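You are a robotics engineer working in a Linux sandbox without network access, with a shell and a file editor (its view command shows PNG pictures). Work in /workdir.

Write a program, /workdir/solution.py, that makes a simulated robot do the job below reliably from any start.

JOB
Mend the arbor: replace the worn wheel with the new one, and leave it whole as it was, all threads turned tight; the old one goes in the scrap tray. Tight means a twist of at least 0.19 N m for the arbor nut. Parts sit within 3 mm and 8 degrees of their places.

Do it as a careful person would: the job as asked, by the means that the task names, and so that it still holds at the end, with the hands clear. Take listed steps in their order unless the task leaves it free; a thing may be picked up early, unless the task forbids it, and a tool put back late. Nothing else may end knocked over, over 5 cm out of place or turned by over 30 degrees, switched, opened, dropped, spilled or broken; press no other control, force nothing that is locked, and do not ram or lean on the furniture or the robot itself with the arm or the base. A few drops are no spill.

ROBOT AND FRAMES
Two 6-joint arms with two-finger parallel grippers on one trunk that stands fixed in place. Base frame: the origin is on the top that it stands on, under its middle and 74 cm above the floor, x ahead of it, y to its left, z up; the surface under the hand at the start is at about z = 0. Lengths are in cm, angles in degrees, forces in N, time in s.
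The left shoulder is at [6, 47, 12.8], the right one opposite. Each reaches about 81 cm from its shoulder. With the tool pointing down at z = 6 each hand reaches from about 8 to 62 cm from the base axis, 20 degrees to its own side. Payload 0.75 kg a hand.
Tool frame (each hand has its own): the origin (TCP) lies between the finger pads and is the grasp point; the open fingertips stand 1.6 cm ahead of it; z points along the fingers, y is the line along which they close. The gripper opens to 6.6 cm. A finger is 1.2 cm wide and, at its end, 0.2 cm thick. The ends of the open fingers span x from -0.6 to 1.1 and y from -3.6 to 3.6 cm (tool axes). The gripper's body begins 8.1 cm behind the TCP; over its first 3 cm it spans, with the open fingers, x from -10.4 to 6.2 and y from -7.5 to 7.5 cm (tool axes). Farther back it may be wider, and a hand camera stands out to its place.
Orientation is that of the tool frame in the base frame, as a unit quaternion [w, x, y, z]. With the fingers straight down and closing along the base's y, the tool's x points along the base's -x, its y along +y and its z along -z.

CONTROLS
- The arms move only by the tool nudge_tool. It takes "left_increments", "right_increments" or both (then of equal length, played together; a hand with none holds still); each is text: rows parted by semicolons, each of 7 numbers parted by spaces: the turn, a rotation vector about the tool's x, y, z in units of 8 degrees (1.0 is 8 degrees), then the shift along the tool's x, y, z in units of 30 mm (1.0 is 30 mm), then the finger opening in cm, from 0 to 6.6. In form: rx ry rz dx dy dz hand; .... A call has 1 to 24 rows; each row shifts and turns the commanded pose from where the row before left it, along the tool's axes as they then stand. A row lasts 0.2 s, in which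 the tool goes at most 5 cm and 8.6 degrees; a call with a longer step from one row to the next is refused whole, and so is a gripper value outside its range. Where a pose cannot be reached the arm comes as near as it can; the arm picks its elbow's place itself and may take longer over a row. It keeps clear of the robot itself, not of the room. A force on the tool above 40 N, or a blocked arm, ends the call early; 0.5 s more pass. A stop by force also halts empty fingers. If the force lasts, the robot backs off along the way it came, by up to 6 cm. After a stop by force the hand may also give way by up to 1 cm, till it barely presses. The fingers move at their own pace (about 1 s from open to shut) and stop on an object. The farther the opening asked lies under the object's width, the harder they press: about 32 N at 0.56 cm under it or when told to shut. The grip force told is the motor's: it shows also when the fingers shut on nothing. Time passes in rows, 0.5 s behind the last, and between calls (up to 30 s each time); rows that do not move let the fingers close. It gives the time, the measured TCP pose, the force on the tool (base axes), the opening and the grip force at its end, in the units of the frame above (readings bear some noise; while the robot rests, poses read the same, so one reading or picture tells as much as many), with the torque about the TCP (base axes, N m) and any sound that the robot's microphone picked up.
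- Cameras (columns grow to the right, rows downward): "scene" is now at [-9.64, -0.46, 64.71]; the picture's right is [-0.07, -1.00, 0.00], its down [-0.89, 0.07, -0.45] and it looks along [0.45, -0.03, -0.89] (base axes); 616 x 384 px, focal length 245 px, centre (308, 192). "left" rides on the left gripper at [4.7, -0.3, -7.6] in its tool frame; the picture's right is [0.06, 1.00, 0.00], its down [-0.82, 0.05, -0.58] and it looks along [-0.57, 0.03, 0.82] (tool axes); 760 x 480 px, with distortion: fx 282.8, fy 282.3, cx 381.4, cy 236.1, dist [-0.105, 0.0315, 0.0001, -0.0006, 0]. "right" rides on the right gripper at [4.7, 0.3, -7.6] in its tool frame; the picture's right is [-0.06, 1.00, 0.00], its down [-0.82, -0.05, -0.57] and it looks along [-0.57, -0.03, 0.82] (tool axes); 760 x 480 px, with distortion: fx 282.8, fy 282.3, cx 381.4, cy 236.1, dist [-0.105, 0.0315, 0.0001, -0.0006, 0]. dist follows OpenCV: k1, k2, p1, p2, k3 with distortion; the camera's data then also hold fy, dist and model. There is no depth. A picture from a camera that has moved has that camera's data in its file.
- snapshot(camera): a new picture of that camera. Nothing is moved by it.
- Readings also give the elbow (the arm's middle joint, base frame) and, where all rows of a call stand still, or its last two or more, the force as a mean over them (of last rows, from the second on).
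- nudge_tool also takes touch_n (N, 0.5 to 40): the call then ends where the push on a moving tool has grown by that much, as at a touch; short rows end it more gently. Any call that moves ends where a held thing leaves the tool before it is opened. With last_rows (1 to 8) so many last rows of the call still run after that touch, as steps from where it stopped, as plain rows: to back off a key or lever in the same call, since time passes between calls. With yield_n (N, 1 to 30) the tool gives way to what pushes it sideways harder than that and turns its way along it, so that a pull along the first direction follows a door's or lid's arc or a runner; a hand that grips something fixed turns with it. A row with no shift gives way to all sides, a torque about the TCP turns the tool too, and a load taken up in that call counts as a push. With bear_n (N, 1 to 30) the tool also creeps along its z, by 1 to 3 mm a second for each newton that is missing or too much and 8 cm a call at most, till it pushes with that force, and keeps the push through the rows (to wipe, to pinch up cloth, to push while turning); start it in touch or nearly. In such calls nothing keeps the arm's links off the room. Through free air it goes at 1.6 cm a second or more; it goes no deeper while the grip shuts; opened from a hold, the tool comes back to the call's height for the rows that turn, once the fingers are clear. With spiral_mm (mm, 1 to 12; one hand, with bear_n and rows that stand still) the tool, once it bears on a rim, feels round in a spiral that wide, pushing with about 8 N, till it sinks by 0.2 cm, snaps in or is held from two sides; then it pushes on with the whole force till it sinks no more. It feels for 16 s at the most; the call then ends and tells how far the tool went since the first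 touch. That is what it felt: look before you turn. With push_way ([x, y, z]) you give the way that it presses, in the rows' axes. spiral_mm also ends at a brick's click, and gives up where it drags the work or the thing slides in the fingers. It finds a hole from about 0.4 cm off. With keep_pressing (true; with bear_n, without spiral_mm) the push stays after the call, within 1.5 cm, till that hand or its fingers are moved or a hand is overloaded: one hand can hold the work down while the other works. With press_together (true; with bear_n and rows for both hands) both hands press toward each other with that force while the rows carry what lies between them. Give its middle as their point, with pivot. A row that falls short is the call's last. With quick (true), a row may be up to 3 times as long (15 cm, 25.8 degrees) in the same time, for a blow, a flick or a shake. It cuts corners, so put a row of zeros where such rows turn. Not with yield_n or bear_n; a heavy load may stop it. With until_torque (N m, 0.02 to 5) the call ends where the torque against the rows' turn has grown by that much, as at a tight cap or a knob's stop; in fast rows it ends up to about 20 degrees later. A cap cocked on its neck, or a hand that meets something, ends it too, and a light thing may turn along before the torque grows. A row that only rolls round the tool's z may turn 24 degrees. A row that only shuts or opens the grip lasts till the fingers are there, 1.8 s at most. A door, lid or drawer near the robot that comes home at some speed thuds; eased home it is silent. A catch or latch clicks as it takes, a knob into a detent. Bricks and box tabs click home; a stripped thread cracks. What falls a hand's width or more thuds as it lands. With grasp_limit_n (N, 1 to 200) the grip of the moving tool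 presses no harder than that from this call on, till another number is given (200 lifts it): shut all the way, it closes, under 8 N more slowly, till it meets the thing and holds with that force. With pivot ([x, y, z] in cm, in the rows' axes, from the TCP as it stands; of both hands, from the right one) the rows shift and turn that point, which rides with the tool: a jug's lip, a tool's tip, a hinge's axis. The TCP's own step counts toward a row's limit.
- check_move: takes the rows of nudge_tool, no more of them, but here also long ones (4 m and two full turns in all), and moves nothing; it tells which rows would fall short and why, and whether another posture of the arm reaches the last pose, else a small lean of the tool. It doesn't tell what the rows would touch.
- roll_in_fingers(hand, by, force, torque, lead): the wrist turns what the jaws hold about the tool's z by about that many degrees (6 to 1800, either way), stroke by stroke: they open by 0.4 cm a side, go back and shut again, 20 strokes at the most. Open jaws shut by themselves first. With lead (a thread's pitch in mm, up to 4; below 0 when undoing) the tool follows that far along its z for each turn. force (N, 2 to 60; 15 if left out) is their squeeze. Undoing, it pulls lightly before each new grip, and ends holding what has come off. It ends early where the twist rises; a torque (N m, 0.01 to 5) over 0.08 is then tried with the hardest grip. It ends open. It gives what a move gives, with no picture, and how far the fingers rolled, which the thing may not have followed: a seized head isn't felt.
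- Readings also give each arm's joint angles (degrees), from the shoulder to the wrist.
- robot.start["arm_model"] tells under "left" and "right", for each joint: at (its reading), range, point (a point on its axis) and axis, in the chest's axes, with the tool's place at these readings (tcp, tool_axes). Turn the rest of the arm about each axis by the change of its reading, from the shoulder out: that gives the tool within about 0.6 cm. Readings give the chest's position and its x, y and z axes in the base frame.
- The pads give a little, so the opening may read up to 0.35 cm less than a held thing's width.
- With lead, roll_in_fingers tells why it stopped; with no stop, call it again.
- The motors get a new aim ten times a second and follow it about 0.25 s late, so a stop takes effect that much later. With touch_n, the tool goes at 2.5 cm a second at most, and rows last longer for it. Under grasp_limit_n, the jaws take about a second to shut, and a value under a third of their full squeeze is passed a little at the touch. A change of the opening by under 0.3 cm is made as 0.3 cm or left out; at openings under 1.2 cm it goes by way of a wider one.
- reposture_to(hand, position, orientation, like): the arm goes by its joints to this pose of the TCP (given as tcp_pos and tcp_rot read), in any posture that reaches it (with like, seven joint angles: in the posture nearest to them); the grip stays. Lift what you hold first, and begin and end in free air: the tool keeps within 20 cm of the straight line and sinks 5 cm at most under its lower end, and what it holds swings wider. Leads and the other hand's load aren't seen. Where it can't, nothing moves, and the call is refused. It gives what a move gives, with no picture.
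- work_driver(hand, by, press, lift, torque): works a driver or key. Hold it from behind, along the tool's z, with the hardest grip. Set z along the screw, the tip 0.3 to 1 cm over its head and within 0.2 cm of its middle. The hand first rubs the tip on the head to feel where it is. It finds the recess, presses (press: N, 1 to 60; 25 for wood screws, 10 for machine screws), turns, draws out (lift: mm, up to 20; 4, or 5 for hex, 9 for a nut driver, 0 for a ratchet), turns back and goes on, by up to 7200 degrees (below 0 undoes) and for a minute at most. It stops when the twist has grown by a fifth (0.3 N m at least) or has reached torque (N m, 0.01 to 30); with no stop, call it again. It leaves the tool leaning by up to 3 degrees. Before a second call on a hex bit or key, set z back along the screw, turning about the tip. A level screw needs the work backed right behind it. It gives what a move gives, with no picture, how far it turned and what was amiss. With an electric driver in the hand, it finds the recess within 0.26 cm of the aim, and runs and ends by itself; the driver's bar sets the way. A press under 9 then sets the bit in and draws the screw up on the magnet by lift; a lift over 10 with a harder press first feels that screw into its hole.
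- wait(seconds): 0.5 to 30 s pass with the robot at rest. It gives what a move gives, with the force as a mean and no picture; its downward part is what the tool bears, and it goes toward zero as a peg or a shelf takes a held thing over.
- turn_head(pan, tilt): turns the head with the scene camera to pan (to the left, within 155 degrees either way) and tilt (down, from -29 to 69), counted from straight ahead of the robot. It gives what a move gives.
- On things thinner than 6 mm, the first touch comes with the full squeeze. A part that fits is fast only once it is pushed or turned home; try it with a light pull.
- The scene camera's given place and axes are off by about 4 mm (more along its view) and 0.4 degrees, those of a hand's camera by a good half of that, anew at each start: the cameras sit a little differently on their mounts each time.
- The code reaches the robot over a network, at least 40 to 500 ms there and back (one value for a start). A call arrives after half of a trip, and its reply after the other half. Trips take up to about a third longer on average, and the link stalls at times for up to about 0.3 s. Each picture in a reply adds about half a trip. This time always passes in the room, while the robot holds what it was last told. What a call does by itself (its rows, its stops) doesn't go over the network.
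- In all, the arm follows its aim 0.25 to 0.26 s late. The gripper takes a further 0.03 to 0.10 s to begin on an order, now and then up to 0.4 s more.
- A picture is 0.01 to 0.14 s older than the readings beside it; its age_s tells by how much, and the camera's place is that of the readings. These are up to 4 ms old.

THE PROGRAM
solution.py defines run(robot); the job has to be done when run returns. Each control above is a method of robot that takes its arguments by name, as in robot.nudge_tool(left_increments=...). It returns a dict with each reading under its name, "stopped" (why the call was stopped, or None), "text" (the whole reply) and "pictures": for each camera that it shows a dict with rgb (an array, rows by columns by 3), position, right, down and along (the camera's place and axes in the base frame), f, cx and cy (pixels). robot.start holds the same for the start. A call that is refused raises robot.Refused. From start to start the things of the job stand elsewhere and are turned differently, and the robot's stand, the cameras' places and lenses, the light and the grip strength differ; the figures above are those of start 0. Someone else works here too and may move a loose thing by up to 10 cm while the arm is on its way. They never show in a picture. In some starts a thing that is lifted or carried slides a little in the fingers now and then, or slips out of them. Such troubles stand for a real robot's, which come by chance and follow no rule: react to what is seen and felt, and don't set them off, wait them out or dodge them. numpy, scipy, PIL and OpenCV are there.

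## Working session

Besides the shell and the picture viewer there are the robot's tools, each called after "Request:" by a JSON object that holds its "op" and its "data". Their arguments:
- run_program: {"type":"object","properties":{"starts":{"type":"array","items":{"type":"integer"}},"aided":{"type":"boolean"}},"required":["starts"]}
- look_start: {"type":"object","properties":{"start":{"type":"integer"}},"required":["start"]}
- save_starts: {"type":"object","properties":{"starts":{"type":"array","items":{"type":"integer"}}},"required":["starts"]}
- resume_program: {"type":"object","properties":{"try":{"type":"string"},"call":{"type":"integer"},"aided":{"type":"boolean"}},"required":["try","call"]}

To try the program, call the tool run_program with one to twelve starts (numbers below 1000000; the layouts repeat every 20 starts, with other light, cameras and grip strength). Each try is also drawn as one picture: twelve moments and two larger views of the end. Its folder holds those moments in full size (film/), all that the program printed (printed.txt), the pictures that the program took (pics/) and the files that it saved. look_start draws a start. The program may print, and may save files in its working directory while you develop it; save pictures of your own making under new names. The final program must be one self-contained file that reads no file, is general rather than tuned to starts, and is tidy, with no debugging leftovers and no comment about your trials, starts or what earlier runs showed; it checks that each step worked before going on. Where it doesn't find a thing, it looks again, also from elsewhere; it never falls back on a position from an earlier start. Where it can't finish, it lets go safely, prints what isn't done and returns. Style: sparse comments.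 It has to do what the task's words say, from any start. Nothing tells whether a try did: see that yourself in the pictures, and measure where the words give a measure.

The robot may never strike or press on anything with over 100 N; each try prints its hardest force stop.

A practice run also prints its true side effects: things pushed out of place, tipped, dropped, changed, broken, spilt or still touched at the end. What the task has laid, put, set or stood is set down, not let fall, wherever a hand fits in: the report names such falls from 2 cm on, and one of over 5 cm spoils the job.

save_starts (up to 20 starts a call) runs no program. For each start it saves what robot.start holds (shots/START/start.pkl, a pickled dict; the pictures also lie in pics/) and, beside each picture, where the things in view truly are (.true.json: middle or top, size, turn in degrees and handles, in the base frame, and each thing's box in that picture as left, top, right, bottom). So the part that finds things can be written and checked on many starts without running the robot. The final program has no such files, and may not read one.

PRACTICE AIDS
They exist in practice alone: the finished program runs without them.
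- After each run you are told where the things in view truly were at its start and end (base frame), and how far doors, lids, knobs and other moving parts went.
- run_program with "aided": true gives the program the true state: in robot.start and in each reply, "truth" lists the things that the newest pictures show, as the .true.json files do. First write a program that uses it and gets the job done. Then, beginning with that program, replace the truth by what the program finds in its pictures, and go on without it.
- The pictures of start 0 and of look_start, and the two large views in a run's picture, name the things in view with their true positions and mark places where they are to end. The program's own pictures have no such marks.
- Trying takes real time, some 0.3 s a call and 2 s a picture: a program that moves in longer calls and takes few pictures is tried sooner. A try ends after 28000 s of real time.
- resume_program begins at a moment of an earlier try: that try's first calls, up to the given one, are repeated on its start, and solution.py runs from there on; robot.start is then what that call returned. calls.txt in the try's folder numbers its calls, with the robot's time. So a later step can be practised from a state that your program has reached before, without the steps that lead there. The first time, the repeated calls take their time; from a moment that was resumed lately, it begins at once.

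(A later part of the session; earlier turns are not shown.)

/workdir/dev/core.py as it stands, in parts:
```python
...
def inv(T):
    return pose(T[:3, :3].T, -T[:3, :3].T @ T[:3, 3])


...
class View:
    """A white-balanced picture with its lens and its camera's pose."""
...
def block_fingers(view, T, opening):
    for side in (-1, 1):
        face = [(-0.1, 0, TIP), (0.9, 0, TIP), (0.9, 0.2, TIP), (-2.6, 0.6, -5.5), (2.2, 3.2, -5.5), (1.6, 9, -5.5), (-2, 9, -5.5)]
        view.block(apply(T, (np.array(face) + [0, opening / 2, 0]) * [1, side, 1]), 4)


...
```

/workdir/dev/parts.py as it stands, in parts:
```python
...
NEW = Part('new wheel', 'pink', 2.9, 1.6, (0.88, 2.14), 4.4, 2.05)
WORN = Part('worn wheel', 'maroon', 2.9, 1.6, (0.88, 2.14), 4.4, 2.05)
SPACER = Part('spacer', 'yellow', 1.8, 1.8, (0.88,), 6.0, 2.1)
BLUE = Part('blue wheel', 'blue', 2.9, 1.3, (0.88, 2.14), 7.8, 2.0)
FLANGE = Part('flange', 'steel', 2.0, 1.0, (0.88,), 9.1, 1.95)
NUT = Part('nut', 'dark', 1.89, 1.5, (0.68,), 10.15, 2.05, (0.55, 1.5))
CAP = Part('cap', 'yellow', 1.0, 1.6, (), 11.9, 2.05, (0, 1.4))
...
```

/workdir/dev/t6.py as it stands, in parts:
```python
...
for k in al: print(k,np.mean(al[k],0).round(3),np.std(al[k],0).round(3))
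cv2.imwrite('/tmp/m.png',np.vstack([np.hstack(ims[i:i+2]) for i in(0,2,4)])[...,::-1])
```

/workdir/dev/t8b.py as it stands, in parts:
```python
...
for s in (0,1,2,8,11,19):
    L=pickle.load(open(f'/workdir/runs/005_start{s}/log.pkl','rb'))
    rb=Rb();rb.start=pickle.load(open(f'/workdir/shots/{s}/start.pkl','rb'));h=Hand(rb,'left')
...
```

```bash
cd /workdir; cat dev/job.py
```

```text
# ---------------------------------------------------------------- the job

SHAFT_TOP = 13.0
SHOULDER = 9.9
PITCH = 0.175
THREAD = 1.15
STROKE = (-125, 85)
TRAY = (12, 14, 2.8)
TRAY_FLOOR = 0.4
TIGHT = 0.44


def hand_points(opening):
    """Points on the underside of the gripper, in the tool's frame."""
    points = [np.mgrid[-10.4:6.3:0.83, -7.5:7.6:1, -8.1:-8:1].reshape(3, -1).T, [(6.2, y, -6.8) for y in range(-2, 3)]]
    for z in np.linspace(-5.5, TIP, 9):
        back, front, thick = [np.interp(z, (-5.5, -4, -2, TIP), v)
                              for v in ((-2.6, -2.1, -1.4, -0.6), (2.2, 2, 1.6, 1.1), (4.2, 4.2, 2, 0.3))]
        points.append([(x, side * (opening / 2 + y), z) for side in (-1, 1)
                       for x in np.linspace(back, front, 3) for y in np.linspace(0, thick, 3)])
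    return np.vstack(points)


class Job:
    def __init__(self, robot):
        self.robot = robot
        self.hand = Hand(robot, 'left')
        self.stack = [WORN, SPACER, BLUE, FLANGE, NUT, CAP]
        self.loose = {}
        self.part = self.grasp = None
        self.arbor = self.tray = None

    @property
    def axis(self):
        return self.arbor[:3, 3]

    # ------------------------------------------------------------ room to move

    def clearance(self, P, without=None):
        """How far the points keep from everything that stands on the table."""
        drums = [(self.axis, 1.0, SHAFT_TOP), (self.axis, 3.3, 4.4), ((0, 0), 5.5, 3), ((0, 0), 3, 70),
                 (self.hand.points[0], 11, 4), (self.hand.points[0], 7, 20)]
        drums += [(self.axis, p.radius, p.seat + p.height) for p in self.stack if p is not without]
        drums += [(at, p.radius, at[2] + p.height) for p, at in self.loose.items() if p is not without]
        gaps = [np.maximum(np.linalg.norm(P[:, :2] - at[:2], axis=1) - r, P[:, 2] - top) for at, r, top in drums]
        for T, (x, y, top) in ((self.arbor, PLATE), (self.tray, np.array(TRAY) / (2, 2, 1))):
            Q = apply(inv(T), P)
            gaps.append(np.max([abs(Q[:, 0]) - x, abs(Q[:, 1]) - y, Q[:, 2] - top - 0.2], 0))
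        # The leaflet leans back behind the arbor and whatever lies on the table.
        front = max([self.axis[0] + 10] + [at[0] + p.radius + 1 for p, at in self.loose.items()])
        gaps.append(front + 0.6 * P[:, 2] - P[:, 0])
        return np.min(gaps)

    def load_points(self):
        points = hand_points(self.hand.opening if self.part is None else 2 * self.part.radius)
        if self.part is None:
            return points
        return np.vstack([points, apply(self.grasp, np.vstack([k * self.part.radius * compass(12) for k in (0.2, 0.6, 1)]))])

    def travel(self, target):
        """Goes to the target, as high on the way as need be."""
        here, points = self.hand.tool, self.load_points()
        poses, heights = [here] + self.hand.way(target, at=here, step=2), []
        for T in poses:
            P = apply(T, points)
            heights.append(next((z for z in np.arange(T[2, 3], 17, 0.5) if self.clearance(P + (z - T[2, 3]) * UP) > 1.2), max(17, T[2, 3])))
        heights = maximum_filter1d(heights, 3) if len(poses) > 3 else np.array([max(heights)] * len(poses))
        heights = np.minimum(np.maximum.accumulate(heights), np.maximum.accumulate(heights[::-1])[::-1])
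        stopped = self.hand.move(*[shift(0, 0, z - T[2, 3]) @ T for T, z in zip(poses, heights)], target, step=3)
        self.check_hold()
        if stopped:
            raise Miss('the hand was stopped on its way')

    def check_hold(self):
        if self.part and self.hand.width < 2 * self.part.radius - 0.6:
            raise Miss('the %s left the fingers' % self.part.name)

    # ------------------------------------------------------------ looking

    def scene(self):
        return View(self.robot.snapshot(camera='scene')['pictures']['scene'])

    def look(self):
        """A picture from the hand, in which what it holds is found anew and then masked."""
        view = self.hand.look()
        if self.part:
            grasp = find_held(view, self.hand.mount, self.part)
            self.check_hold()
            self.grasp = self.grasp if grasp is None else grasp
            view.block(apply(inv(self.hand.mount) @ self.grasp, Drum(None, self.part.radius, 0, self.part.height).corners()), 4)
        return view

    def arbor_model(self):
        model = [Slab('green', *PLATE)] + [Drum('bolt', 0.47, 1.45, 1.7, at) for at in BOLTS]
        model += [Drum(None, 2, 3.4, 4.4), Drum('steel', 0.8, 4.4, SHOULDER - 0.2), Drum(None, 0.6, SHOULDER, SHAFT_TOP - 0.1)]
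        for part in self.stack:
            model += part.model(part.seat) if part in (self.stack[-1], BLUE) else [Drum(None, part.radius, part.seat, part.seat + part.height)]
        if CAP not in self.stack:
            model.append(Circle(0.52, SHAFT_TOP))
        return model

    def sight_arbor(self, learn=False):
        view = self.look()
        T, share, _ = fit_model(view, inv(view.camera) @ self.arbor, self.arbor_model(), 6 * UP,
                                [0.5, 0.5, 0.5, 1, 1, 1], (10, 7, 5, 3, 2, 2))
        if share > 0.45:
            view.camera = self.arbor @ inv(T)
            self.hand.sighted(view.camera, learn)
        return view

    def survey(self):
        """Finds arbor, tray and new wheel, and learns how the arm's readings differ from its true pose."""
        other = Hand(self.robot, 'right')
        other.move(upright((24, -36), other.tool[2, 3]))
        view = self.scene()
        self.arbor = find_box(view, 'green', (2 * PLATE[0], 2 * PLATE[1]), 1.0)
        self.tray = find_box(view, 'red', TRAY[:2], 1.6)
        if self.arbor is None or self.tray is None:
            raise Trouble('arbor or tray not found')
        wheel = find_lying(view, NEW, self.axis, 45)
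        if wheel is not None:
            self.loose[NEW] = wheel
        hand = self.hand
        hand.move(upright(self.axis, 21))
        hand.find_mount(hand.look())
        view = hand.look()
        model = [Slab('green', *PLATE)] + [Drum('bolt', 0.47, 1.45, 1.7, at) for at in BOLTS] + [
            Drum({BLUE: 'blue', CAP: 'yellow'}.get(p), p.radius, p.seat + p.rim[0], p.seat + p.rim[1]) for p in self.stack]
        T = inv(view.camera) @ self.arbor
        du, dv = best_shift(view, T, model, 60)
        T = pose(turn([-dv / view.f[1], du / view.f[0], 0]), (0, 0, 0)) @ T
        T, share, _ = fit_model(view, T, model, 6 * UP, [2, 2, 2, 6, 6, 6], (16, 14, 10, 7, 5, 4, 3, 2, 2))
        if share < 0.5:
            raise Trouble('the arbor is not seen from the hand')
        hand.sighted(self.arbor @ inv(T), True)
        for x, y, z in ((3, 9, 18), (-5, 3, 18), (0, 0, 16.5)):
            hand.move(upright(self.axis + (x, y, 0), z))
            self.sight_arbor(True)

    def height_on_shaft(self, view, part):
        """The height of the part's underside if it is seen on the shaft, else None."""
        places = self.axis + np.arange(part.seat - 0.4, SHAFT_TOP + 0.1, 0.05)[:, None] * UP
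        for fit, share, _ in candidates(view, inv(view.camera), part, places, [0.03, 0.03, 0.2, 0.5, 0.5, 0.01], 2):
            if share > 0.4 and has_colour(view, fit, part):
                return apply(view.camera, fit[:3, 3])[2]
        return None

    def search(self, part, near):
        """Looks for a loose part, first around the given place and then all over the table."""
        places = [(x, y, 0) for x in (12, 22, 31) for y in (-6, 10, 26)]
        for place in [near] + sorted(places, key=lambda p: np.linalg.norm(p[:2] - near[:2])):
            for yaw in (0, 60, -60)[:3 if place is near else 1]:
                if self.hand.reaches(upright(place, 17, yaw)):
                    self.travel(upright(place, 17, yaw))
                    found = find_lying(self.look(), part, place, 25)
                    if found is not None:
                        self.loose[part] = found
                        return
        raise Trouble('the %s is not found' % part.name)

    # ------------------------------------------------------------ taking

    def opening_for(self, part):
        return min(2 * part.radius + 1.5, OPEN)

    def close_on(self, part):
        self.hand.grip(max(2 * part.radius - 0.8, 0))
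        if abs(self.hand.width - 2 * part.radius + 0.1) > 0.35:
            raise Miss('the fingers did not close on the %s' % part.name)
        self.part, self.grasp = part, pose(DOWN, part.hold * UP)

    def best_yaw(self, part, place):
        points = hand_points(self.opening_for(part))
        choices = sorted((min(self.clearance(apply(upright(place, place[2] + part.hold, yaw), points), part), 2.0)
                          - abs(yaw) / 200, yaw) for yaw in range(-165, 166, 15))
        for _, yaw in reversed(choices):
            if all(self.hand.reaches(upright(place, z, yaw)) for z in (2, 12)):
                return yaw
        raise Trouble('the %s is out of reach' % part.name)

    def fetch(self, part):
        """Picks a loose part up from the table."""
        hand = self.hand
        hand.opening = self.opening_for(part)
        if part not in self.loose:
            self.search(part, self.axis + (0, 14, 0))
        for _ in range(5):
            place = self.loose[part]
            yaw = self.best_yaw(part, place)
            for z, slack in ((8.5, 1.5), (part.height + 2.8, 0.7)):
                self.travel(upright(self.loose[part], place[2] + z, yaw))
                found = find_lying(self.look(), part, place, 13, place[2])
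                if found is None:
                    self.search(part, place)
                    break
                moved, self.loose[part] = np.linalg.norm(found - self.loose[part]), found
                if moved > slack:
                    break
            else:
                break
        else:
            raise Trouble('the %s does not lie still' % part.name)
        place = self.loose[part]
        hand.settle(upright(place, place[2] + part.height + 2.3, yaw), 0.08)
        target = upright(place, place[2] + part.hold, yaw)
        if hand.move(target, step=0.4, touch_n=12):
            if hand.tool[2, 3] > target[2, 3] + 0.6:
                raise Miss('the fingers came down on the %s' % part.name)
            hand.move(upright(place, hand.tool[2, 3] + 0.15, yaw))
        self.close_on(part)
        del self.loose[part]
        hand.move(shift(0, 0, 3.5) @ target, step=1)
        self.check_hold()

    def reach_down(self, part, z):
        """Brings the open fingers down around a part on the shaft."""
        hand = self.hand
        hand.opening = self.opening_for(part)
        self.travel(upright(self.axis, 16.5))
        self.sight_arbor()
        hand.move(upright(self.axis, z + part.height + 2.6))
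        self.sight_arbor()
        hand.settle(upright(self.axis, z + part.height + 2.3), 0.08)
        hand.move(upright(self.axis, z + part.hold), step=0.5, touch_n=15)
        if hand.tool[2, 3] > z + part.hold + 0.7:
            raise Miss('the fingers came down on the %s' % part.name)
        hand.settle(upright(self.axis, z + part.hold), 0.08)

    def draw_off(self, force):
        """Lifts the held part off the shaft."""
        hand, part = self.hand, self.part
        for _ in range(4):
            stopped = hand.move(upright(self.axis, SHAFT_TOP + 1.3 + part.hold, yaw_of(hand.tool)), step=0.7, touch_n=force)
            self.check_hold()
            if not stopped or hand.tool[2, 3] > SHAFT_TOP + 0.8 + part.hold:
                self.stack.remove(part)
                return
        raise Miss('the %s sticks on the shaft' % part.name)

    def regrip_nut(self, z, yaw):
        hand = self.hand
        hand.grip(self.opening_for(NUT))
        hand.roll(yaw)
        hand.settle(upright(self.axis, z + NUT.hold, yaw), 0.13, 3)
        self.close_on(NUT)

    def undo_nut(self):
        hand = self.hand
        self.reach_down(NUT, NUT.seat)
        risen = 0
        while risen < 2 * THREAD:
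            self.regrip_nut(NUT.seat + min(risen, THREAD), STROKE[0])
            hand.roll(STROKE[1], 22 if risen else 9)
            risen += PITCH * (STROKE[1] - STROKE[0]) / 360
            if risen > THREAD + 0.05:
                hand.move(upright(self.axis, NUT.seat + THREAD + NUT.hold + 1.3, STROKE[1]), step=0.3, touch_n=15)
                self.check_hold()
                if self.held_height() > NUT.seat + THREAD + 0.75:
                    return
        raise Trouble('the nut does not come off')

    def take_off(self, part):
        if part is NUT:
            self.undo_nut()
        else:
            self.reach_down(part, part.seat)
            self.close_on(part)
        self.draw_off(32 if part is CAP else 15)

    # ------------------------------------------------------------ setting down

    def let_go(self, rise):
        part, self.part = self.part, None
        self.hand.grip(self.opening_for(part))
        self.hand.move(shift(0, 0, rise) @ self.hand.tool, step=1.5)

    def lower_onto(self, target):
        """Lowers the held part till it rests. Target is the tool's pose at which it should."""
        hand = self.hand
        hand.move(shift(0, 0, 1.0) @ target, step=1.5, touch_n=15)
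        self.check_hold()
        hand.move(shift(0, 0, -0.4) @ target, step=0.2, touch_n=9)
        self.check_hold()
        return hand.tool[2, 3] - target[2, 3]

    def free_place(self, part):
        ring, points = part.radius * compass(16), hand_points(self.opening_for(part))
        places = np.mgrid[-16:7:1.5, 10:31:1.5, 0:1].reshape(3, -1).T + self.axis
        for place in sorted(places, key=lambda p: np.linalg.norm(p - self.axis)):
            if (self.clearance(place + ring - 5 * UP) > 3 and self.clearance(apply(upright(place, part.hold), points)) > 1.5
                    and self.hand.reaches(upright(place, 2))):
                return place
        raise Trouble('no room for the %s' % part.name)

    def park(self):
        part, view = self.part, self.look()
        for other, at in self.loose.items():
            found = find_lying(view, other, at, 12, least=0.65)
            if found is not None and np.linalg.norm(found - at) > 1.5:
                self.loose[other] = found
        place = self.free_place(part)
        self.travel(upright(place, 5))
        self.look()
        target = upright(place, self.grasp[2, 3])
        if self.lower_onto(target) > 0.7:
            raise Miss('something lies under the %s' % part.name)
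        self.loose[part] = apply(self.hand.tool, self.grasp[:3, 3]) * [1, 1, 0]
        self.let_go(4)

    def tray_pose(self):
        """The tool's pose for setting the wheel down in the tray, leaning as little as the reach allows."""
        home = unit((self.hand.points[0] - self.tray[:3, 3]) * [1, 1, 0])
        for lean in range(0, 31, 3):
            for offset in np.arange(0, min(lean / 4, 2.4) + 0.01, 0.6):
                along = self.tray[:3, 1] * np.sign(self.tray[:3, 1] @ home)
                R = turn(np.radians(lean) * np.cross(UP, along)) @ yawed(np.degrees(np.arctan2(-along[1], -along[0]))) @ DOWN
                T = pose(R, self.tray[:3, 3] + offset * along)
                rim = apply(pose(R, (0, 0, 0)) @ self.grasp, WORN.radius * compass(24))
                T[:3, 3] += TRAY_FLOOR * UP - np.r_[rim[:, :2].mean(0), rim[:, 2].min()]
                if all(self.hand.reaches(shift(*(z * UP - 0.5 * home)) @ T) for z in (0, 5)):
                    return T
        raise Trouble('the tray is out of reach')

    def scrap(self):
        hand = self.hand
        for _ in range(4):
            self.travel(shift(0, 0, 5) @ self.tray_pose())
            seen = find_box(self.look(), 'red', TRAY[:2], 1.6, self.tray[:3, 3], 22)
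            if seen is None:
                raise Miss('the tray is not seen')
            moved, self.tray = np.linalg.norm(seen[:3, 3] - self.tray[:3, 3]), seen
            if moved < 1.5:
                break
        target = self.tray_pose()
        hand.move(shift(0, 0, 3.5) @ target)
        if self.lower_onto(target) > 1.0:
            raise Miss('the worn wheel does not reach the floor of the tray')
        self.let_go(6)

    # ------------------------------------------------------------ putting on

    def over_shaft(self, z):
        """The tool's pose that has the held part's underside on the axis at that height."""
        lean = self.grasp[:3, 2]
        R = DOWN @ turn(np.cross(lean, -UP) * (np.linalg.norm(lean[:2]) > 0.04))
        return pose(R, self.axis + z * UP - R @ self.grasp[:3, 3])

    def held_height(self):
        return apply(self.hand.tool, self.grasp[:3, 3])[2]

    def slide_on(self, rest):
        """Leads the held part over the shaft and down to that height."""
        hand, part = self.hand, self.part
        self.travel(self.over_shaft(SHAFT_TOP + 1.5))
        self.sight_arbor()
        hand.settle(self.over_shaft(SHAFT_TOP + 0.5), 0.05)
        for _ in range(4):
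            hand.move(self.over_shaft(max(self.held_height() - 1.6, rest - 0.3)), step=0.2, touch_n=8)
            self.check_hold()
            if self.held_height() < SHAFT_TOP - 0.4:
                return
            hand.send([[0, 0, 0, 0, 0, 0, hand.opening]] * 2, bear_n=8, spiral_mm=4)
            self.check_hold()
        raise Miss('the %s does not find the shaft' % part.name)

    def slide_down(self, rest):
        for _ in range(4):
            if self.held_height() < rest + 0.25:
                return
            self.hand.move(self.over_shaft(rest - 0.3), step=0.4, touch_n=10)
            self.check_hold()
        raise Miss('the %s sticks on the shaft' % self.part.name)

    def turn_home(self):
        """Turns the nut on in small steps to the end of the stroke. Tells whether it has come tight."""
        hand, twists = self.hand, []
        while yaw_of(hand.tool) > STROKE[0] + 2:
            hand.send([[0, 0, 0.45, 0, 0, 0, hand.opening]] + [[0, 0, 0, 0, 0, 0, hand.opening]] * 2)
            twists.append(hand.reply['left_torque'][2])
            if twists[-1] > TIGHT or sum(t > 0.6 * TIGHT for t in twists) > 12:
                return True
            if len(twists) > 2 and max(twists[-3:]) < 0.1:
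                break
        return False

    def do_up_nut(self, z):
        hand, turned = self.hand, 0
        while turned < 360 * 2.2 * THREAD / PITCH:
            self.regrip_nut(max(z - PITCH * turned / 360, NUT.seat), STROKE[1])
            if turned < 400:
                hand.move(shift(0, 0, -0.15) @ hand.tool)
            for _ in range(4):
                if not hand.roll(STROKE[0], 15, until_torque=0.15) and hand.reply['left_torque'][2] < 0.15:
                    break
                if self.turn_home():
                    return
            turned += STROKE[1] - STROKE[0]
        raise Miss('the nut does not come tight')

    def press_cap(self):
        self.hand.move(self.over_shaft(CAP.seat - 2.2), step=0.15, touch_n=28)

    def put_on(self, part):
        rest = part.seat + {NUT: THREAD, CAP: 0.6}.get(part, 0)
        self.slide_on(rest)
        self.slide_down(rest)
        if part is NUT:
            self.do_up_nut(rest)
        if part is CAP:
            self.press_cap()
        self.let_go(2.5)
        self.stack.append(part)
        self.hand.move(upright(self.axis, self.hand.tool[2, 3]))
        z = self.height_on_shaft(self.sight_arbor(), part)
        print('HEIGHT', part.name, z, part.seat)

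    # ------------------------------------------------------------ the whole

    def recover(self, part):
        """Finds out where the part is after a step has failed."""
        hand = self.hand
        if self.part and hand.width > 2 * part.radius - 0.6:
            hand.move(shift(0, 0, 2) @ hand.tool, step=0.7, touch_n=20)
            return
        last = self.loose.get(part, hand.tool[:3, 3] * [1, 1, 0])
        self.part = None
        hand.grip(OPEN)
        if part in self.stack:
            self.stack.remove(part)
        if part not in self.loose:
            self.travel(upright(self.axis, 16.5))
            if self.height_on_shaft(self.sight_arbor(), part) is not None:
                self.stack.append(part)
                return
        self.search(part, last)

    def bring(self, part, deliver):
        for _ in range(6):
            try:
                if self.part is None:
                    (self.take_off if part in self.stack else self.fetch)(part)
                return deliver()
            except Miss as miss:
                print('%s; trying again' % miss)
                self.recover(part)
        raise Trouble('the %s could not be moved' % part.name)

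    def steps(self):
        steps = [('find the arbor', self.survey)]
        steps += [('take the %s off' % p.name, partial(self.bring, p, self.park)) for p in (CAP, NUT, FLANGE, BLUE, SPACER)]
        steps += [('put the worn wheel in the tray', partial(self.bring, WORN, self.scrap))]
        return steps + [('put the %s on' % p.name, partial(self.bring, p, partial(self.put_on, p)))
                        for p in (NEW, SPACER, BLUE, FLANGE, NUT, CAP)]
```

```bash
cd /workdir; ls runs; ls runs/015_start1; grep -v '^\.$' runs/015_start1/printed.txt | tail -60
```

```text
002_start1
003_start0
004_start0
005_start0
005_start1
005_start11
005_start19
005_start2
005_start8
006_start0
007_start0
008_start0
009_start0
010_start0
011_start0
012_start0
013_start0
014_start0
015_start1
015_start2
015_start4
015_start9
calls.txt
film
film.png
log.pkl
pics
printed.txt
solution.py
state_0.pkl
state_1.pkl
state_2.pkl
state_3.pkl
state_4.pkl
state_5.pkl
STEP 3 take the flange off
      sighted L14 [-0.06 -0.04  0.07] [ 0.02 -0.05  0.08]
      sighted L15 [ 0.09  0.03 -0.06] [ 0.07 -0.01 -0.05]
    reach_down flange #121 t171 [ 0.06  0.04 11.03] z [0.4 0.1] yaw 0 F [ 0.9 -1.4  3.8] T [0.18, 0.14, 0.03] w 5.62 g 0.0
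    close_on flange #122 t173 [ 0.05  0.03 10.99] z [0.4 0.1] yaw 0 F [ 0.8 -1.   4. ] T [0.2, 0.13, -0.02] w 3.9 g 32.1
    draw_off  #123 t176 [ 0.11  0.01 15.73] z [0.  0.8] yaw 0 F [ 0.  -1.4 -5.3] T [-0.19, -0.15, -0.02] w 3.9 g 32.5
      find_held L16 flange (array([0.09, 0.01, 1.86]), array([-0.7 ,  0.09]), 0)
      find_lying L16 new wheel [-1.79 17.03 -0.11]
      find_lying L16 cap None
      find_lying L16 nut None
      find_held L17 flange (array([ 0.09, -0.  ,  1.88]), array([-0.3 ,  0.13]), 0)
      >> #128 stopped in row 7 (left hand): touch
    lower_onto  -> 0.12183112146543551 #128 t184 [-12.99  17.46   2.  ] z [ 0.3 -0.2] yaw 0 F [ 0.3 -0.5  2.5] T [-0.32, 0.09, 0.02] w 3.9 g 32.2
    park  #130 t186 [-12.94  17.83   5.91] z [0.1 0.5] yaw -0 F [-1.3  0.2 -5.5] T [-0.26, -0.04, 0.0] w 5.5 g 0.1
STATE 3 130
STEP 4 take the blue wheel off
      sighted L18 [-0.07 -0.03  0.08] [ 0.01 -0.06  0.07]
      sighted L19 [ 0.05  0.06 -0.06] [-0.13  0.16 -0.09]
    reach_down blue wheel #140 t197 [0.05 0.06 9.69] z [-0.1  0.2] yaw 0 F [-2.6  8.7 -2.3] T [-0.24, -0.02, 0.01] w 6.59 g 0.0
    close_on blue wheel #141 t198 [ 0.07 -0.    9.62] z [-0.1  0.2] yaw 0 F [-3.   6.9  0.3] T [-0.23, 0.02, 0.04] w 5.69 g 32.9
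    draw_off  #142 t202 [-0.02  0.12 15.79] z [-0.2  0.4] yaw 0 F [ 1.2 -0.9 -4. ] T [-0.21, -0.14, 0.01] w 5.69 g 32.7
      find_held L20 blue wheel (array([0.12, 0.01, 1.75]), array([-1.16,  0.1 ]), 0)
      find_lying L20 new wheel [-1.8  16.99 -0.13]
      find_lying L20 cap None
      find_lying L20 nut None
      find_lying L20 flange None
      find_held L21 blue wheel (array([ 0.12, -0.  ,  1.76]), array([-1.05,  0.02]), 0)
      >> #147 stopped in row 6 (left hand): touch
    lower_onto  -> 0.07965726448537347 #147 t210 [-5.36 24.89  1.84] z [ 0.1 -0. ] yaw 0 F [ 1.7 -1.3 -1.6] T [-0.1, -0.22, 0.0] w 5.69 g 32.6
    park  #149 t212 [-5.48 25.19  5.71] z [-0.   0.2] yaw 0 F [ 0.3  0.3 -5.6] T [-0.16, -0.14, -0.02] w 6.59 g 0.1
STATE 4 149
STEP 5 take the spacer off
      sighted L22 [-0.03 -0.03  0.02] [0.04 0.04 0.02]
      sighted L23 [ 0.07  0.04 -0.02] [-0.04 -0.09 -0.  ]
    reach_down spacer #158 t222 [0.07 0.01 8.01] z [0.1 0.1] yaw 0 F [ 0.6 -0.6 -3.8] T [-0.24, 0.01, -0.02] w 5.11 g 0.1
    close_on spacer #159 t224 [ 0.05 -0.01  8.03] z [0.2 0.2] yaw 0 F [ 0.8 -5.3 -0.2] T [0.2, 0.07, -0.04] w 3.55 g 32.5
    draw_off  #160 t228 [ 0.09  0.04 16.16] z [0.  0.4] yaw 0 F [-0.8 -0.3 -5.6] T [-0.2, -0.2, -0.02] w 3.55 g 32.8
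      find_held L24 spacer (array([0.07, 0.01, 2.01]), array([-0.35,  0.06]), 0)
      find_lying L24 new wheel [-1.77 17.02 -0.16]
      find_lying L24 cap None
      find_lying L24 nut None
      find_lying L24 flange None
      find_lying L24 blue wheel [-5.32 24.97 -0.05]
      find_held L25 spacer (array([0.07, 0.01, 2.01]), array([-0.38, -0.08]), 0)
      >> #165 stopped in row 8 (left hand): touch
    lower_onto  -> 0.006430777165199686 #165 t236 [ 2.   27.91  2.02] z [ 0.1 -0.2] yaw -0 F [-1.4  0.2 -1.5] T [-0.13, -0.22, 0.0] w 3.55 g 32.6
    park  #167 t239 [ 1.96 28.01  5.99] z [0.1 0.4] yaw -0 F [ 0.1 -0.3 -5.6] T [-0.19, -0.13, 0.06] w 5.15 g 0.1
STATE 5 167
STEP 6 put the worn wheel in the tray
      sighted L26 [-0.09 -0.04  0.04] [ 0.14  0.03 -0.03]
      sighted L27 [ 0.07  0.03 -0.03] [-0.07 -0.08  0.03]
    reach_down worn wheel #180 t253 [-0.07 -0.02  6.51] z [-0.3  0.1] yaw 0 F [ 2.3 -5.8  1. ] T [0.19, 0.12, -0.04] w 6.59 g 0.1
    close_on worn wheel #181 t254 [ 0.02 -0.04  6.41] z [ 0.2 -0.1] yaw 0 F [ 1.6 -4.4  0.1] T [0.09, -0.02, -0.03] w 5.69 g 32.1
    draw_off  #182 t259 [ 0.11  0.05 15.82] z [-0.1  1. ] yaw 0 F [ 0.4 -0.4 -5.4] T [-0.19, -0.19, -0.01] w 5.69 g 32.2
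      find_held L28 worn wheel (array([0.12, 0.01, 1.94]), array([-1.1 ,  0.09]), 0)
      find_box L28 red (array([ 21.97, -11.16,   0.  ]), array([0., 0.]), -81)
  !! scrap  the tray is out of reach
     #184 t263 [  0.38 -18.09   9.08] z [ -0.1 -12.8] yaw -90 F [ 2.  -7.1  2.2] T [0.26, -0.02, -0.02] w 5.69 g 32.2
TROUBLE the tray is out of reach
```

```bash
cd /workdir; grep -v '^\.$' runs/015_start4/printed.txt | cut -c1-220 | head -120
```

```text
STEP 0 find the arbor
      find_box L0 green (array([26.5 ,  5.38,  0.  ]), array([0., 0.]), 0)
      find_box L0 red (array([ 26.8, -14.6,   0. ]), array([0., 0.]), 0)
      find_lying L0 new wheel [-8.09  3.98 -0.05]
      sighted L2 [-0.98  0.06  0.45] [-3.24  1.65  3.81]
      sighted L3 [0.11 0.15 0.12] [-0.16  0.25 -0.18]
      sighted L4 [-0.13 -0.2   0.07] [ 0.09 -0.28  0.12]
      sighted L5 [ 0.01 -0.02  0.01] [ 0.03 -0.09  0.11]
    survey  #11 t11 [ 0.02 -0.07 16.63] z [0.3 0.1] yaw 0 F [-5.5  9.3 -3.8] T [-0.1, -0.13, -0.01] w 6.59 g 0.1
STATE 0 11
STEP 1 take the cap off
      sighted L6 [-0.   -0.01 -0.  ] [ 0.05 -0.02  0.12]
      sighted L7 [ 0.02 -0.02  0.02] [-0.03  0.08 -0.13]
    reach_down cap #16 t15 [ 0.01 -0.01 14.1 ] z [-0.  -0.2] yaw -0 F [ 0.7 -1.2  3.9] T [0.09, -0.03, -0.02] w 3.51 g 0.0
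    close_on cap #17 t17 [-0.02  0.01 13.97] z [-0.1 -0.1] yaw 0 F [-1.8  3.5  1.2] T [-0.15, -0.07, -0.03] w 1.89 g 32.6
      >> #18 heard: pop
    draw_off  #18 t19 [-0.09  0.03 16.07] z [-0.4  0.6] yaw 0 F [ 0.4 -0.6 -5.2] T [-0.17, -0.03, 0.03] w 1.89 g 32.8
      find_held L8 cap (array([-0.08,  0.01,  2.1 ]), array([-0.03, -0.01]), 0)
      find_lying L8 new wheel None
      find_held L9 cap (array([-0.1 ,  0.  ,  2.13]), array([0.02, 0.01]), 0)
      >> #23 stopped in row 8 (left hand): touch
    lower_onto  -> 0.07148991486916101 #23 t26 [ 0.5  12.97  2.2 ] z [-0.4  0.2] yaw 0 F [ 1.1 -2.2  4.6] T [0.03, 0.13, 0.05] w 1.89 g 32.5
    park  #25 t28 [ 0.39 13.1   5.98] z [-0.6  0.4] yaw 0 F [-1.  -0.4 -4.7] T [-0.22, -0.03, 0.03] w 3.51 g 0.2
STATE 1 25
STEP 2 take the nut off
      sighted L10 [ 0.    0.02 -0.01] [-0.09  0.03  0.01]
      sighted L11 [0.02 0.   0.  ] [0.08 0.16 0.05]
    reach_down nut #36 t38 [-0.05 -0.01 12.21] z [-0.1 -0.2] yaw -0 F [ 0.5 -2.6  3.4] T [0.18, -0.01, 0.0] w 5.29 g 0.0
    close_on nut #41 t44 [-0.11 -0.11 12.32] z [0.2 0. ] yaw -125 F [-2.3  2.7 -0.1] T [0.08, -0.23, -0.05] w 3.55 g 32.1
    close_on nut #45 t55 [-0.1  -0.15 12.51] z [-0.2 -0.2] yaw -125 F [-1.1  1.6  1.5] T [-0.08, 0.03, 0.04] w 3.55 g 32.4
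    close_on nut #52 t65 [ 0.02  0.06 12.3 ] z [0.2 0.2] yaw -125 F [-0.5 -0.2  0.2] T [-0.2, -0.01, 0.01] w 3.59 g 32.1
    close_on nut #56 t72 [-0.03  0.01 12.49] z [0.4 0.1] yaw -125 F [-1.2 -0.3  0.2] T [-0.17, 0.02, 0.0] w 3.7 g 32.3
    close_on nut #60 t80 [ 0.04  0.07 12.57] z [0.3 0.3] yaw -125 F [ 1.7 -3.8 -0.1] T [0.13, 0.14, 0.05] w 3.72 g 32.1
    close_on nut #64 t88 [ 0.04  0.09 12.65] z [0.3 0.3] yaw -125 F [ 2.6 -5.1  2.6] T [0.07, 0.11, -0.01] w 3.65 g 32.2
    close_on nut #68 t96 [ 0.07  0.11 12.74] z [0.3 0.3] yaw -125 F [-1.6  3.3 -0.8] T [-0.1, -0.23, -0.03] w 3.55 g 31.9
    close_on nut #72 t104 [ 0.02  0.05 12.82] z [0.4 0.1] yaw -125 F [-1.3  1.6 -0.6] T [0.02, 0.06, 0.03] w 3.59 g 32.2
    close_on nut #77 t112 [-0.04 -0.03 12.79] z [ 0.1 -0. ] yaw -126 F [1.9 0.8 0.4] T [-0.05, 0.0, 0.06] w 3.67 g 32.4
    close_on nut #83 t121 [-0.03 -0.01 13.09] z [-0.1  0. ] yaw -125 F [ 2.4 -4.  -0.7] T [-0.15, 0.01, -0.02] w 3.72 g 33.3
    close_on nut #87 t129 [-0.09 -0.06 13.34] z [ 0.1 -0.1] yaw -125 F [ 1.3 -3.4 -0.2] T [-0.03, -0.18, -0.04] w 3.7 g 32.3
    close_on nut #94 t140 [-0.08 -0.14 13.29] z [-0.1 -0.2] yaw -125 F [-3.3  7.1  0. ] T [-0.18, -0.13, 0.0] w 3.65 g 32.2
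    close_on nut #100 t150 [ 0.    0.01 13.35] z [ 0.1 -0.5] yaw -125 F [ 1.5 -2.3  3.6] T [0.0, -0.05, -0.01] w 3.57 g 32.2
      >> #101 stopped in row 8 (left hand): the held thing left the tool; the commanded pose is now the measured one
  !! undo_nut  the nut left the fingers
     #102 t155 [-0.09 -0.25 14.82] z [ 0.4 -0.4] yaw 84 F [ 0.   3.7 -1.7] T [-0.2, 0.15, -0.01] w 2.94 g 0.1
the nut left the fingers; trying again
      sighted L12 [-0.03 -0.01  0.05] [ 0.   -0.11  0.02]
    recover nut #105 t160 [-0.37 -0.24 16.64] z [ 0.1 -0.5] yaw -0 F [ 0.   0.9 -2.8] T [-0.1, -0.17, 0.0] w 6.59 g 0.0
      sighted L13 [ 0.01  0.01 -0.02] [-0.05 -0.06 -0.05]
      sighted L14 [-0.01 -0.02  0.  ] [ 0.11  0.1  -0.02]
    reach_down nut #116 t169 [-0.05 -0.05 12.06] z [-0.1 -0. ] yaw -0 F [-0.3  1.3  1.7] T [-0.1, -0.16, -0.03] w 5.29 g 0.0
  !! close_on nut the fingers did not close on the nut
     #120 t174 [-0.03  0.02 12.14] z [0.2 0.3] yaw -126 F [ 1.4 -2.  -0.2] T [-0.07, 0.05, 0.01] w 3.3 g 21.3
  !! undo_nut  the fingers did not close on the nut
     #120 t174 [-0.03  0.02 12.14] z [0.2 0.3] yaw -126 F [ 1.4 -2.  -0.2] T [-0.07, 0.05, 0.01] w 3.3 g 21.3
the fingers did not close on the nut; trying again
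      sighted L15 [0.03 0.03 0.01] [-0.07 -0.01 -0.03]
    recover nut #123 t179 [-0.07 -0.02 16.36] z [-0.1 -0.2] yaw -0 F [ 3.2 -7.6  0.3] T [0.18, 0.03, -0.01] w 6.59 g 0.0
      sighted L16 [-0.04  0.01 -0.03] [-0.   -0.04 -0.04]
      sighted L17 [ 0.01 -0.05  0.02] [0.03 0.01 0.05]
    reach_down nut #136 t190 [ 0.03  0.01 12.29] z [-0.1  0.2] yaw 0 F [-1.9  4.1 -3.8] T [-0.17, -0.01, 0.04] w 5.29 g 0.2
    close_on nut #139 t193 [-0.02 -0.01 12.32] z [0.3 0.3] yaw -126 F [-1.8  2.3  0.5] T [-0.17, 0.05, 0.0] w 3.34 g 21.9
  !! close_on nut the fingers did not close on the nut
     #144 t204 [ 0.14  0.28 12.07] z [-0.5  0.5] yaw -125 F [ 2.3 -6.2  0. ] T [-0.07, -0.22, -0.01] w 3.28 g 18.7
  !! undo_nut  the fingers did not close on the nut
     #144 t204 [ 0.14  0.28 12.07] z [-0.5  0.5] yaw -125 F [ 2.3 -6.2  0. ] T [-0.07, -0.22, -0.01] w 3.28 g 18.7
the fingers did not close on the nut; trying again
    recover nut #145 t205 [ 0.08  0.38 13.6 ] z [-1.1  1.1] yaw -125 F [ 0.9  0.  -6.3] T [-0.1, -0.14, 0.01] w 3.28 g 18.6
      find_held L18 nut (array([-1.07, -0.06,  1.53]), array([ 0.02, -0.04]), 0)
      find_lying L18 new wheel [-8.45  4.1  -0.26]
      find_lying L18 cap None
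      find_held L19 nut (array([-1.  , -0.  ,  1.44]), array([-0.95, -0.05]), 0)
      >> #150 stopped in row 5 (left hand): touch
    lower_onto  -> 0.4088271929165608 #150 t214 [-5.6  13.19  1.85] z [-0.  0.] yaw -0 F [ 0.7 -0.1  3.7] T [-0.04, -0.13, 0.0] w 3.28 g 18.9
    park  #152 t216 [-5.79 13.43  5.6 ] z [-0.7  1. ] yaw 0 F [ 0.1  0.9 -5.9] T [-0.15, -0.02, 0.06] w 5.27 g 0.1
STATE 2 152
STEP 3 take the flange off
      sighted L20 [-0.02  0.03 -0.01] [-0.   -0.05  0.09]
      sighted L21 [ 0.02 -0.04 -0.  ] [ 0.1  -0.01 -0.1 ]
    reach_down flange #162 t226 [ 0.03 -0.03 10.99] z [0.2 0.1] yaw -0 F [-0.7  1.8  1.1] T [-0.14, 0.02, -0.03] w 5.56 g 0.0
    close_on flange #163 t228 [-0.04 -0.01 10.93] z [0.2 0.4] yaw -0 F [-0.2 -0.1  2.3] T [0.02, -0.06, -0.02] w 3.91 g 32.7
    draw_off  #164 t231 [ 0.09  0.01 15.62] z [-0.5  0.5] yaw -0 F [-0.1 -1.  -5.1] T [-0.18, -0.04, -0.01] w 3.91 g 32.9
      find_held L22 flange (array([-0.07, -0.01,  1.87]), array([ 2.04, -0.  ]), 0)
      find_lying L22 new wheel None
      find_lying L22 cap [ 0.46 12.99 -0.1 ]
      find_lying L22 nut [-5.41 13.08  0.01]
      find_held L23 flange (array([-0.05, -0.01,  1.81]), array([0.5 , 0.09]), 0)
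      >> #169 stopped in row 7 (left hand): touch
    lower_onto  -> -0.029488239273132377 #169 t238 [-13.17  11.4    1.79] z [-0.2  0.3] yaw -0 F [ 0.4 -1.1  2.8] T [-0.23, 0.02, 0.03] w 3.91 g 32.9
    park  #171 t240 [-13.24  11.83   5.49] z [-0.5  0.8] yaw -0 F [ 0.4  0.3 -4.8] T [-0.18, -0.09, 0.0] w 5.5 g 0.1
STATE 3 171
STEP 4 take the blue wheel off
      sighted L24 [-0.02 -0.04 -0.02] [ 0.27 -0.05 -0.05]
      sighted L25 [ 0.   -0.03  0.01] [0.01 0.16 0.03]
    reach_down blue wheel #180 t250 [0.01 0.   9.76] z [-0.2 -0.3] yaw 0 F [-4.1  8.  -0.8] T [-0.16, -0.16, -0.03] w 6.59 g 0.0
    close_on blue wheel #181 t251 [ 0.01 -0.    9.75] z [-0.3 -0.1] yaw -0 F [-5.8  9.3  0.3] T [-0.14, -0.18, 0.01] w 5.69 g 32.8
    draw_off  #182 t255 [-0.08  0.08 15.88] z [-0.2  0.5] yaw 0 F [-0.1 -0.1 -5.1] T [-0.14, 0.0, -0.05] w 5.69 g 32.3
      find_held L26 blue wheel (array([0.03, 0.01, 1.88]), array([-0.76, -0.17]), 0)
      find_lying L26 new wheel None
      find_lying L26 cap [ 0.44 12.99 -0.09]
      find_lying L26 nut [-5.45 13.09  0.03]
      find_lying L26 flange None
      find_held L27 blue wheel (array([0.02, 0.01, 1.89]), array([-0.72, -0.24]), 0)
      >> #187 stopped in row 6 (left hand): touch
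    lower_onto  -> 0.16621880587577165 #187 t262 [ 0.6  20.31  2.06] z [ 0.1 -0.2] yaw 0 F [ 2.  -2.2  2.1] T [0.01, 0.04, 0.03] w 5.69 g 32.5
    park  #189 t264 [ 0.44 20.48  5.95] z [-0.6  0.3] yaw -0 F [-0.9  0.2 -4.9] T [-0.17, -0.03, 0.03] w 6.59 g 0.0
STATE 4 189
STEP 5 take the spacer off
      sighted L28 [ 0.14  0.14 -0.  ] [-0.38  0.37 -0.06]
      sighted L29 [ 0.02 -0.06 -0.01] [ 0.01  0.43 -0.11]
    reach_down spacer #204 t279 [-0.01 -0.    7.93] z [-0.1  0.1] yaw 0 F [  4.6 -10.6  -0.6] T [0.18, 0.02, 0.02] w 5.1 g 0.1
    close_on spacer #205 t280 [-0.05  0.01  7.91] z [-0.2 -0. ] yaw 0 F [ 3.3 -8.4 -0.4] T [0.18, 0.14, 0.02] w 3.53 g 32.3
    draw_off  #206 t284 [-0.05 -0.11 15.99] z [-0.2  0.6] yaw -0 F [ 0.3  0.1 -5.5] T [-0.16, 0.0, 0.03] w 3.53 g 32.7
      find_held L30 spacer (array([-0.22,  0.  ,  1.92]), array([-0.29, -0.02]), 0)
      find_lying L30 new wheel None
      find_lying L30 cap [ 0.39 12.96 -0.13]
      find_lying L30 nut [-5.49 13.11 -0.01]
      find_lying L30 flange None
      find_lying L30 blue wheel [ 0.48 20.4  -0.14]
      find_held L31 spacer (array([-0.23,  0.  ,  1.91]), array([-0.18, -0.06]), 0)
      >> #211 stopped in row 8 (left hand): touch
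```

```bash
cd /workdir; cat > dev/load.py <<'EOF'
import sys,pickle,glob;sys.path.insert(0,'/workdir/dev')
for _f in ('core','find','parts','job'): exec(open('/workdir/dev/%s.py'%_f).read())
np.set_printoptions(precision=2,suppress=True,linewidth=200)
PARTS={p.name:p for p in (NEW,WORN,SPACER,BLUE,FLANGE,NUT,CAP)}
def load(run,start=None):
    return pickle.load(open(glob.glob(f'/workdir/runs/{run:03d}_'+('*' if start is None else f'start{start}'))[0]+'/log.pkl','rb'))
def view_of(l):
    p=dict(l['pic']);p['rgb']=cv2.imdecode(p['rgb'],1);v=View(p)
    if l['side']!='scene':
        v.camera=l['tool']@l['mount'];block_fingers(v,inv(l['mount']),l['width'])
    return v
def pretty(v,s=1):
    im=(np.clip(v.rgb*.75,0,1)**.7*255).astype(np.uint8)
    return cv2.resize(im,None,fx=s,fy=s,interpolation=cv2.INTER_CUBIC) if s!=1 else im
def dots(im,uv,s=1,c=(255,0,0)):
    for a in uv: cv2.circle(im,tuple(int(x) for x in (a+.5)*s),1,c,-1)
def tile(ims,cols,out='/tmp/m.png'):
    h=max(i.shape[0] for i in ims);w=max(i.shape[1] for i in ims);W=np.zeros((h*((len(ims)+cols-1)//cols),w*cols,3),np.uint8)
    for k,i in enumerate(ims): W[k//cols*h:k//cols*h+i.shape[0],k%cols*w:k%cols*w+i.shape[1]]=i
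    cv2.imwrite(out,W[...,::-1])
def label(im,t): cv2.putText(im,str(t),(4,14),0,.5,(255,255,0),1,cv2.LINE_AA);return im
def tr(l,*names): return [(t['name'],t['centre'],t.get('tilt')) for t in (l.get('truth') or []) if 'centre' in t and any(n in t['name'] for n in names)]
EOF
cat > /tmp/a.py <<'EOF'
exec(open('/workdir/dev/load.py').read())
for s in (4,9):
    L=load(15,s)
    for k in range(10,20): print(s,k,L[k]['tag'],L[k]['call'],tr(L[k],'nut'))
L=load(15,4)
tile([label(pretty(view_of(L[k]))[100:480,150:610],k) for k in (11,12,13,14,17,18)],3)
EOF
python3 /tmp/a.py; grep -v '^\.$' runs/015_start9/printed.txt | cut -c1-200 | sed -n '/STEP 2/,/STATE 2/p' | tail -32
```

```text
4 10 reach_down nut 27 [('arbor nut', [27.0, 5.0, 10.9], 0)]
4 11 reach_down nut 29 [('arbor nut', [27.0, 5.0, 10.9], 0)]
4 12 recover nut 105 [('arbor nut', [27.0, 5.0, 12.0], 0)]
4 13 reach_down nut 107 [('arbor nut', [27.0, 5.0, 12.0], 0)]
4 14 reach_down nut 109 [('arbor nut', [27.0, 5.0, 12.0], 0)]
4 15 recover nut 123 [('arbor nut', [27.0, 5.0, 12.0], 0)]
4 16 reach_down nut 125 [('arbor nut', [27.0, 5.0, 12.0], 0)]
4 17 reach_down nut 127 [('arbor nut', [27.0, 5.0, 12.0], 0)]
4 18 park  146 [('arbor nut', [26.9, 5.1, 13.5], 1)]
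4 19 park  148 [('arbor nut', [21.7, 17.8, 5.3], 0)]
9 10 reach_down nut 30 [('arbor nut', [27.0, 5.0, 10.9], 0)]
9 11 reach_down nut 32 [('arbor nut', [27.0, 5.0, 10.9], 0)]
9 12 recover nut 123 [('arbor nut', [27.0, 5.0, 12.0], 0)]
9 13 reach_down nut 125 [('arbor nut', [27.0, 5.0, 12.0], 0)]
9 14 reach_down nut 127 [('arbor nut', [27.0, 5.0, 12.0], 0)]
9 15 park  217 [('arbor nut', [26.8, 4.5, 15.3], 0)]
9 16 park  219 [('arbor nut', [21.6, 17.4, 4.2], 2)]
9 17 reach_down flange 225 [('arbor nut', [21.3, 17.5, 0.8], 0)]
9 18 reach_down flange 227 [('arbor nut', [21.3, 17.5, 0.8], 0)]
9 19 park  239 [('arbor nut', [21.3, 17.5, 0.8], 0)]
    close_on nut #118 t183 [ 0.11  0.18 13.06] z [0.3 0.5] yaw -125 F [ 1.7 -1.3 -0.5] T [0.14, -0.03, -0.06] w 3.57 g 32.7
      >> #119 stopped in row 5 (left hand): the held thing left the tool; the commanded pose is now the measured one
  !! undo_nut  the nut left the fingers
     #120 t190 [-2.87 -1.38 14.37] z [-1.5 -1. ] yaw 80 F [-9.6 -2.1 -2. ] T [-0.36, 0.19, -0.16] w 2.89 g 0.1
the nut left the fingers; trying again
      sighted L12 [0.03 0.03 0.13] [-0.07  0.05 -0.01]
    recover nut #123 t195 [-0.55 -0.1  16.42] z [-0.6  0.2] yaw -1 F [-0.4  2.1 -2.8] T [-0.1, -0.01, -0.03] w 6.6 g 0.0
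      sighted L13 [ 0.01 -0.02 -0.03] [-0.16 -0.09  0.07]
      sighted L14 [-0.03  0.05 -0.14] [ 0.15  0.13 -0.05]
    reach_down nut #138 t208 [-0.06  0.04 12.38] z [ 0.  -0.1] yaw 0 F [ 2.3 -4.1 -3.3] T [0.0, 0.08, 0.02] w 5.27 g 0.1
    close_on nut #142 t214 [ 0.02  0.12 12.21] z [-0.4 -0.2] yaw -125 F [ 2.4 -4.1  9.5] T [0.16, 0.16, -0.06] w 3.47 g 32.3
    close_on nut #149 t227 [-0.2  -0.25 12.37] z [ 0.  -0.4] yaw -125 F [-0.9 -2.5  4.1] T [0.25, 0.09, 0.04] w 3.4 g 25.3
    close_on nut #156 t238 [-0.17 -0.19 12.65] z [-0.1 -0.3] yaw -125 F [-5.3  9.5  1. ] T [-0.05, -0.01, 0.0] w 3.54 g 32.2
    close_on nut #161 t247 [ 0.02  0.17 12.32] z [0.3 0.4] yaw -125 F [ 3.1 -5.7 -0.6] T [-0.14, -0.06, -0.02] w 3.37 g 20.1
    close_on nut #168 t258 [-0.11  0.   12.6 ] z [-0.2  0. ] yaw -125 F [ 1.1 -1.   1.9] T [-0.14, 0.08, 0.02] w 3.6 g 32.7
    close_on nut #175 t269 [-0.01  0.03 12.79] z [0.2 0.2] yaw -125 F [ 3.5 -8.2  1.8] T [0.09, 0.14, 0.03] w 3.6 g 31.8
    close_on nut #179 t277 [-0.07  0.07 12.73] z [0.2 0.3] yaw -125 F [ 0.3 -2.1 -0.7] T [-0.08, -0.12, 0.04] w 3.67 g 32.6
    close_on nut #186 t288 [-0.01  0.06 12.66] z [-0.2  0.4] yaw -125 F [ 4.1 -7.2  0.2] T [-0.15, 0.01, 0.03] w 3.71 g 32.7
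    close_on nut #193 t299 [ 0.04  0.12 13.04] z [0.1 0. ] yaw -125 F [ 4.3 -9.9  0.6] T [0.2, 0.06, 0.04] w 3.64 g 32.6
    close_on nut #200 t309 [ 0.05  0.14 13.06] z [0.  0.4] yaw -125 F [-2.   3.6  3.1] T [-0.15, 0.01, 0.04] w 3.54 g 32.4
    close_on nut #206 t320 [-0.03  0.03 13.34] z [0.2 0.1] yaw -125 F [-1.8  1.1  0.3] T [-0.24, 0.03, -0.02] w 3.57 g 32.2
    close_on nut #213 t331 [-0.19 -0.14 13.26] z [0.3 0. ] yaw -125 F [ 2.  -5.3  0.2] T [0.0, 0.07, 0.04] w 3.67 g 32.6
    undo_nut  #215 t336 [-0.04  0.14 14.28] z [-0.3  0.1] yaw 85 F [-0.2  2.4 -5.7] T [-0.14, -0.14, 0.01] w 3.67 g 32.8
    draw_off  #216 t337 [-0.2  -0.31 16.55] z [-0.1 -0.1] yaw 85 F [ 0.   0.6 -6. ] T [-0.15, -0.02, 0.0] w 3.67 g 32.7
      find_held L15 nut (array([-0.29,  0.03,  2.65]), array([-1.78, -0.02]), 0)
      find_lying L15 new wheel [ 9.76  2.   -0.24]
      find_lying L15 cap None
      find_held L16 nut (array([0.16, 0.01, 2.13]), array([-0.21,  0.04]), 0)
      >> #221 stopped in row 8 (left hand): touch
    lower_onto  -> -0.062223175368452566 #221 t346 [-5.66 12.8   2.07] z [-0.1  0. ] yaw -0 F [ 1.6 -1.5  1.1] T [-0.19, -0.18, -0.05] w 3.64 g 32.3
    park  #223 t348 [-5.91 13.06  5.9 ] z [-0.4  0.9] yaw -0 F [ 0.2  0.4 -5.3] T [-0.14, -0.12, -0.03] w 5.24 g 0.2
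STATE 2 223
```

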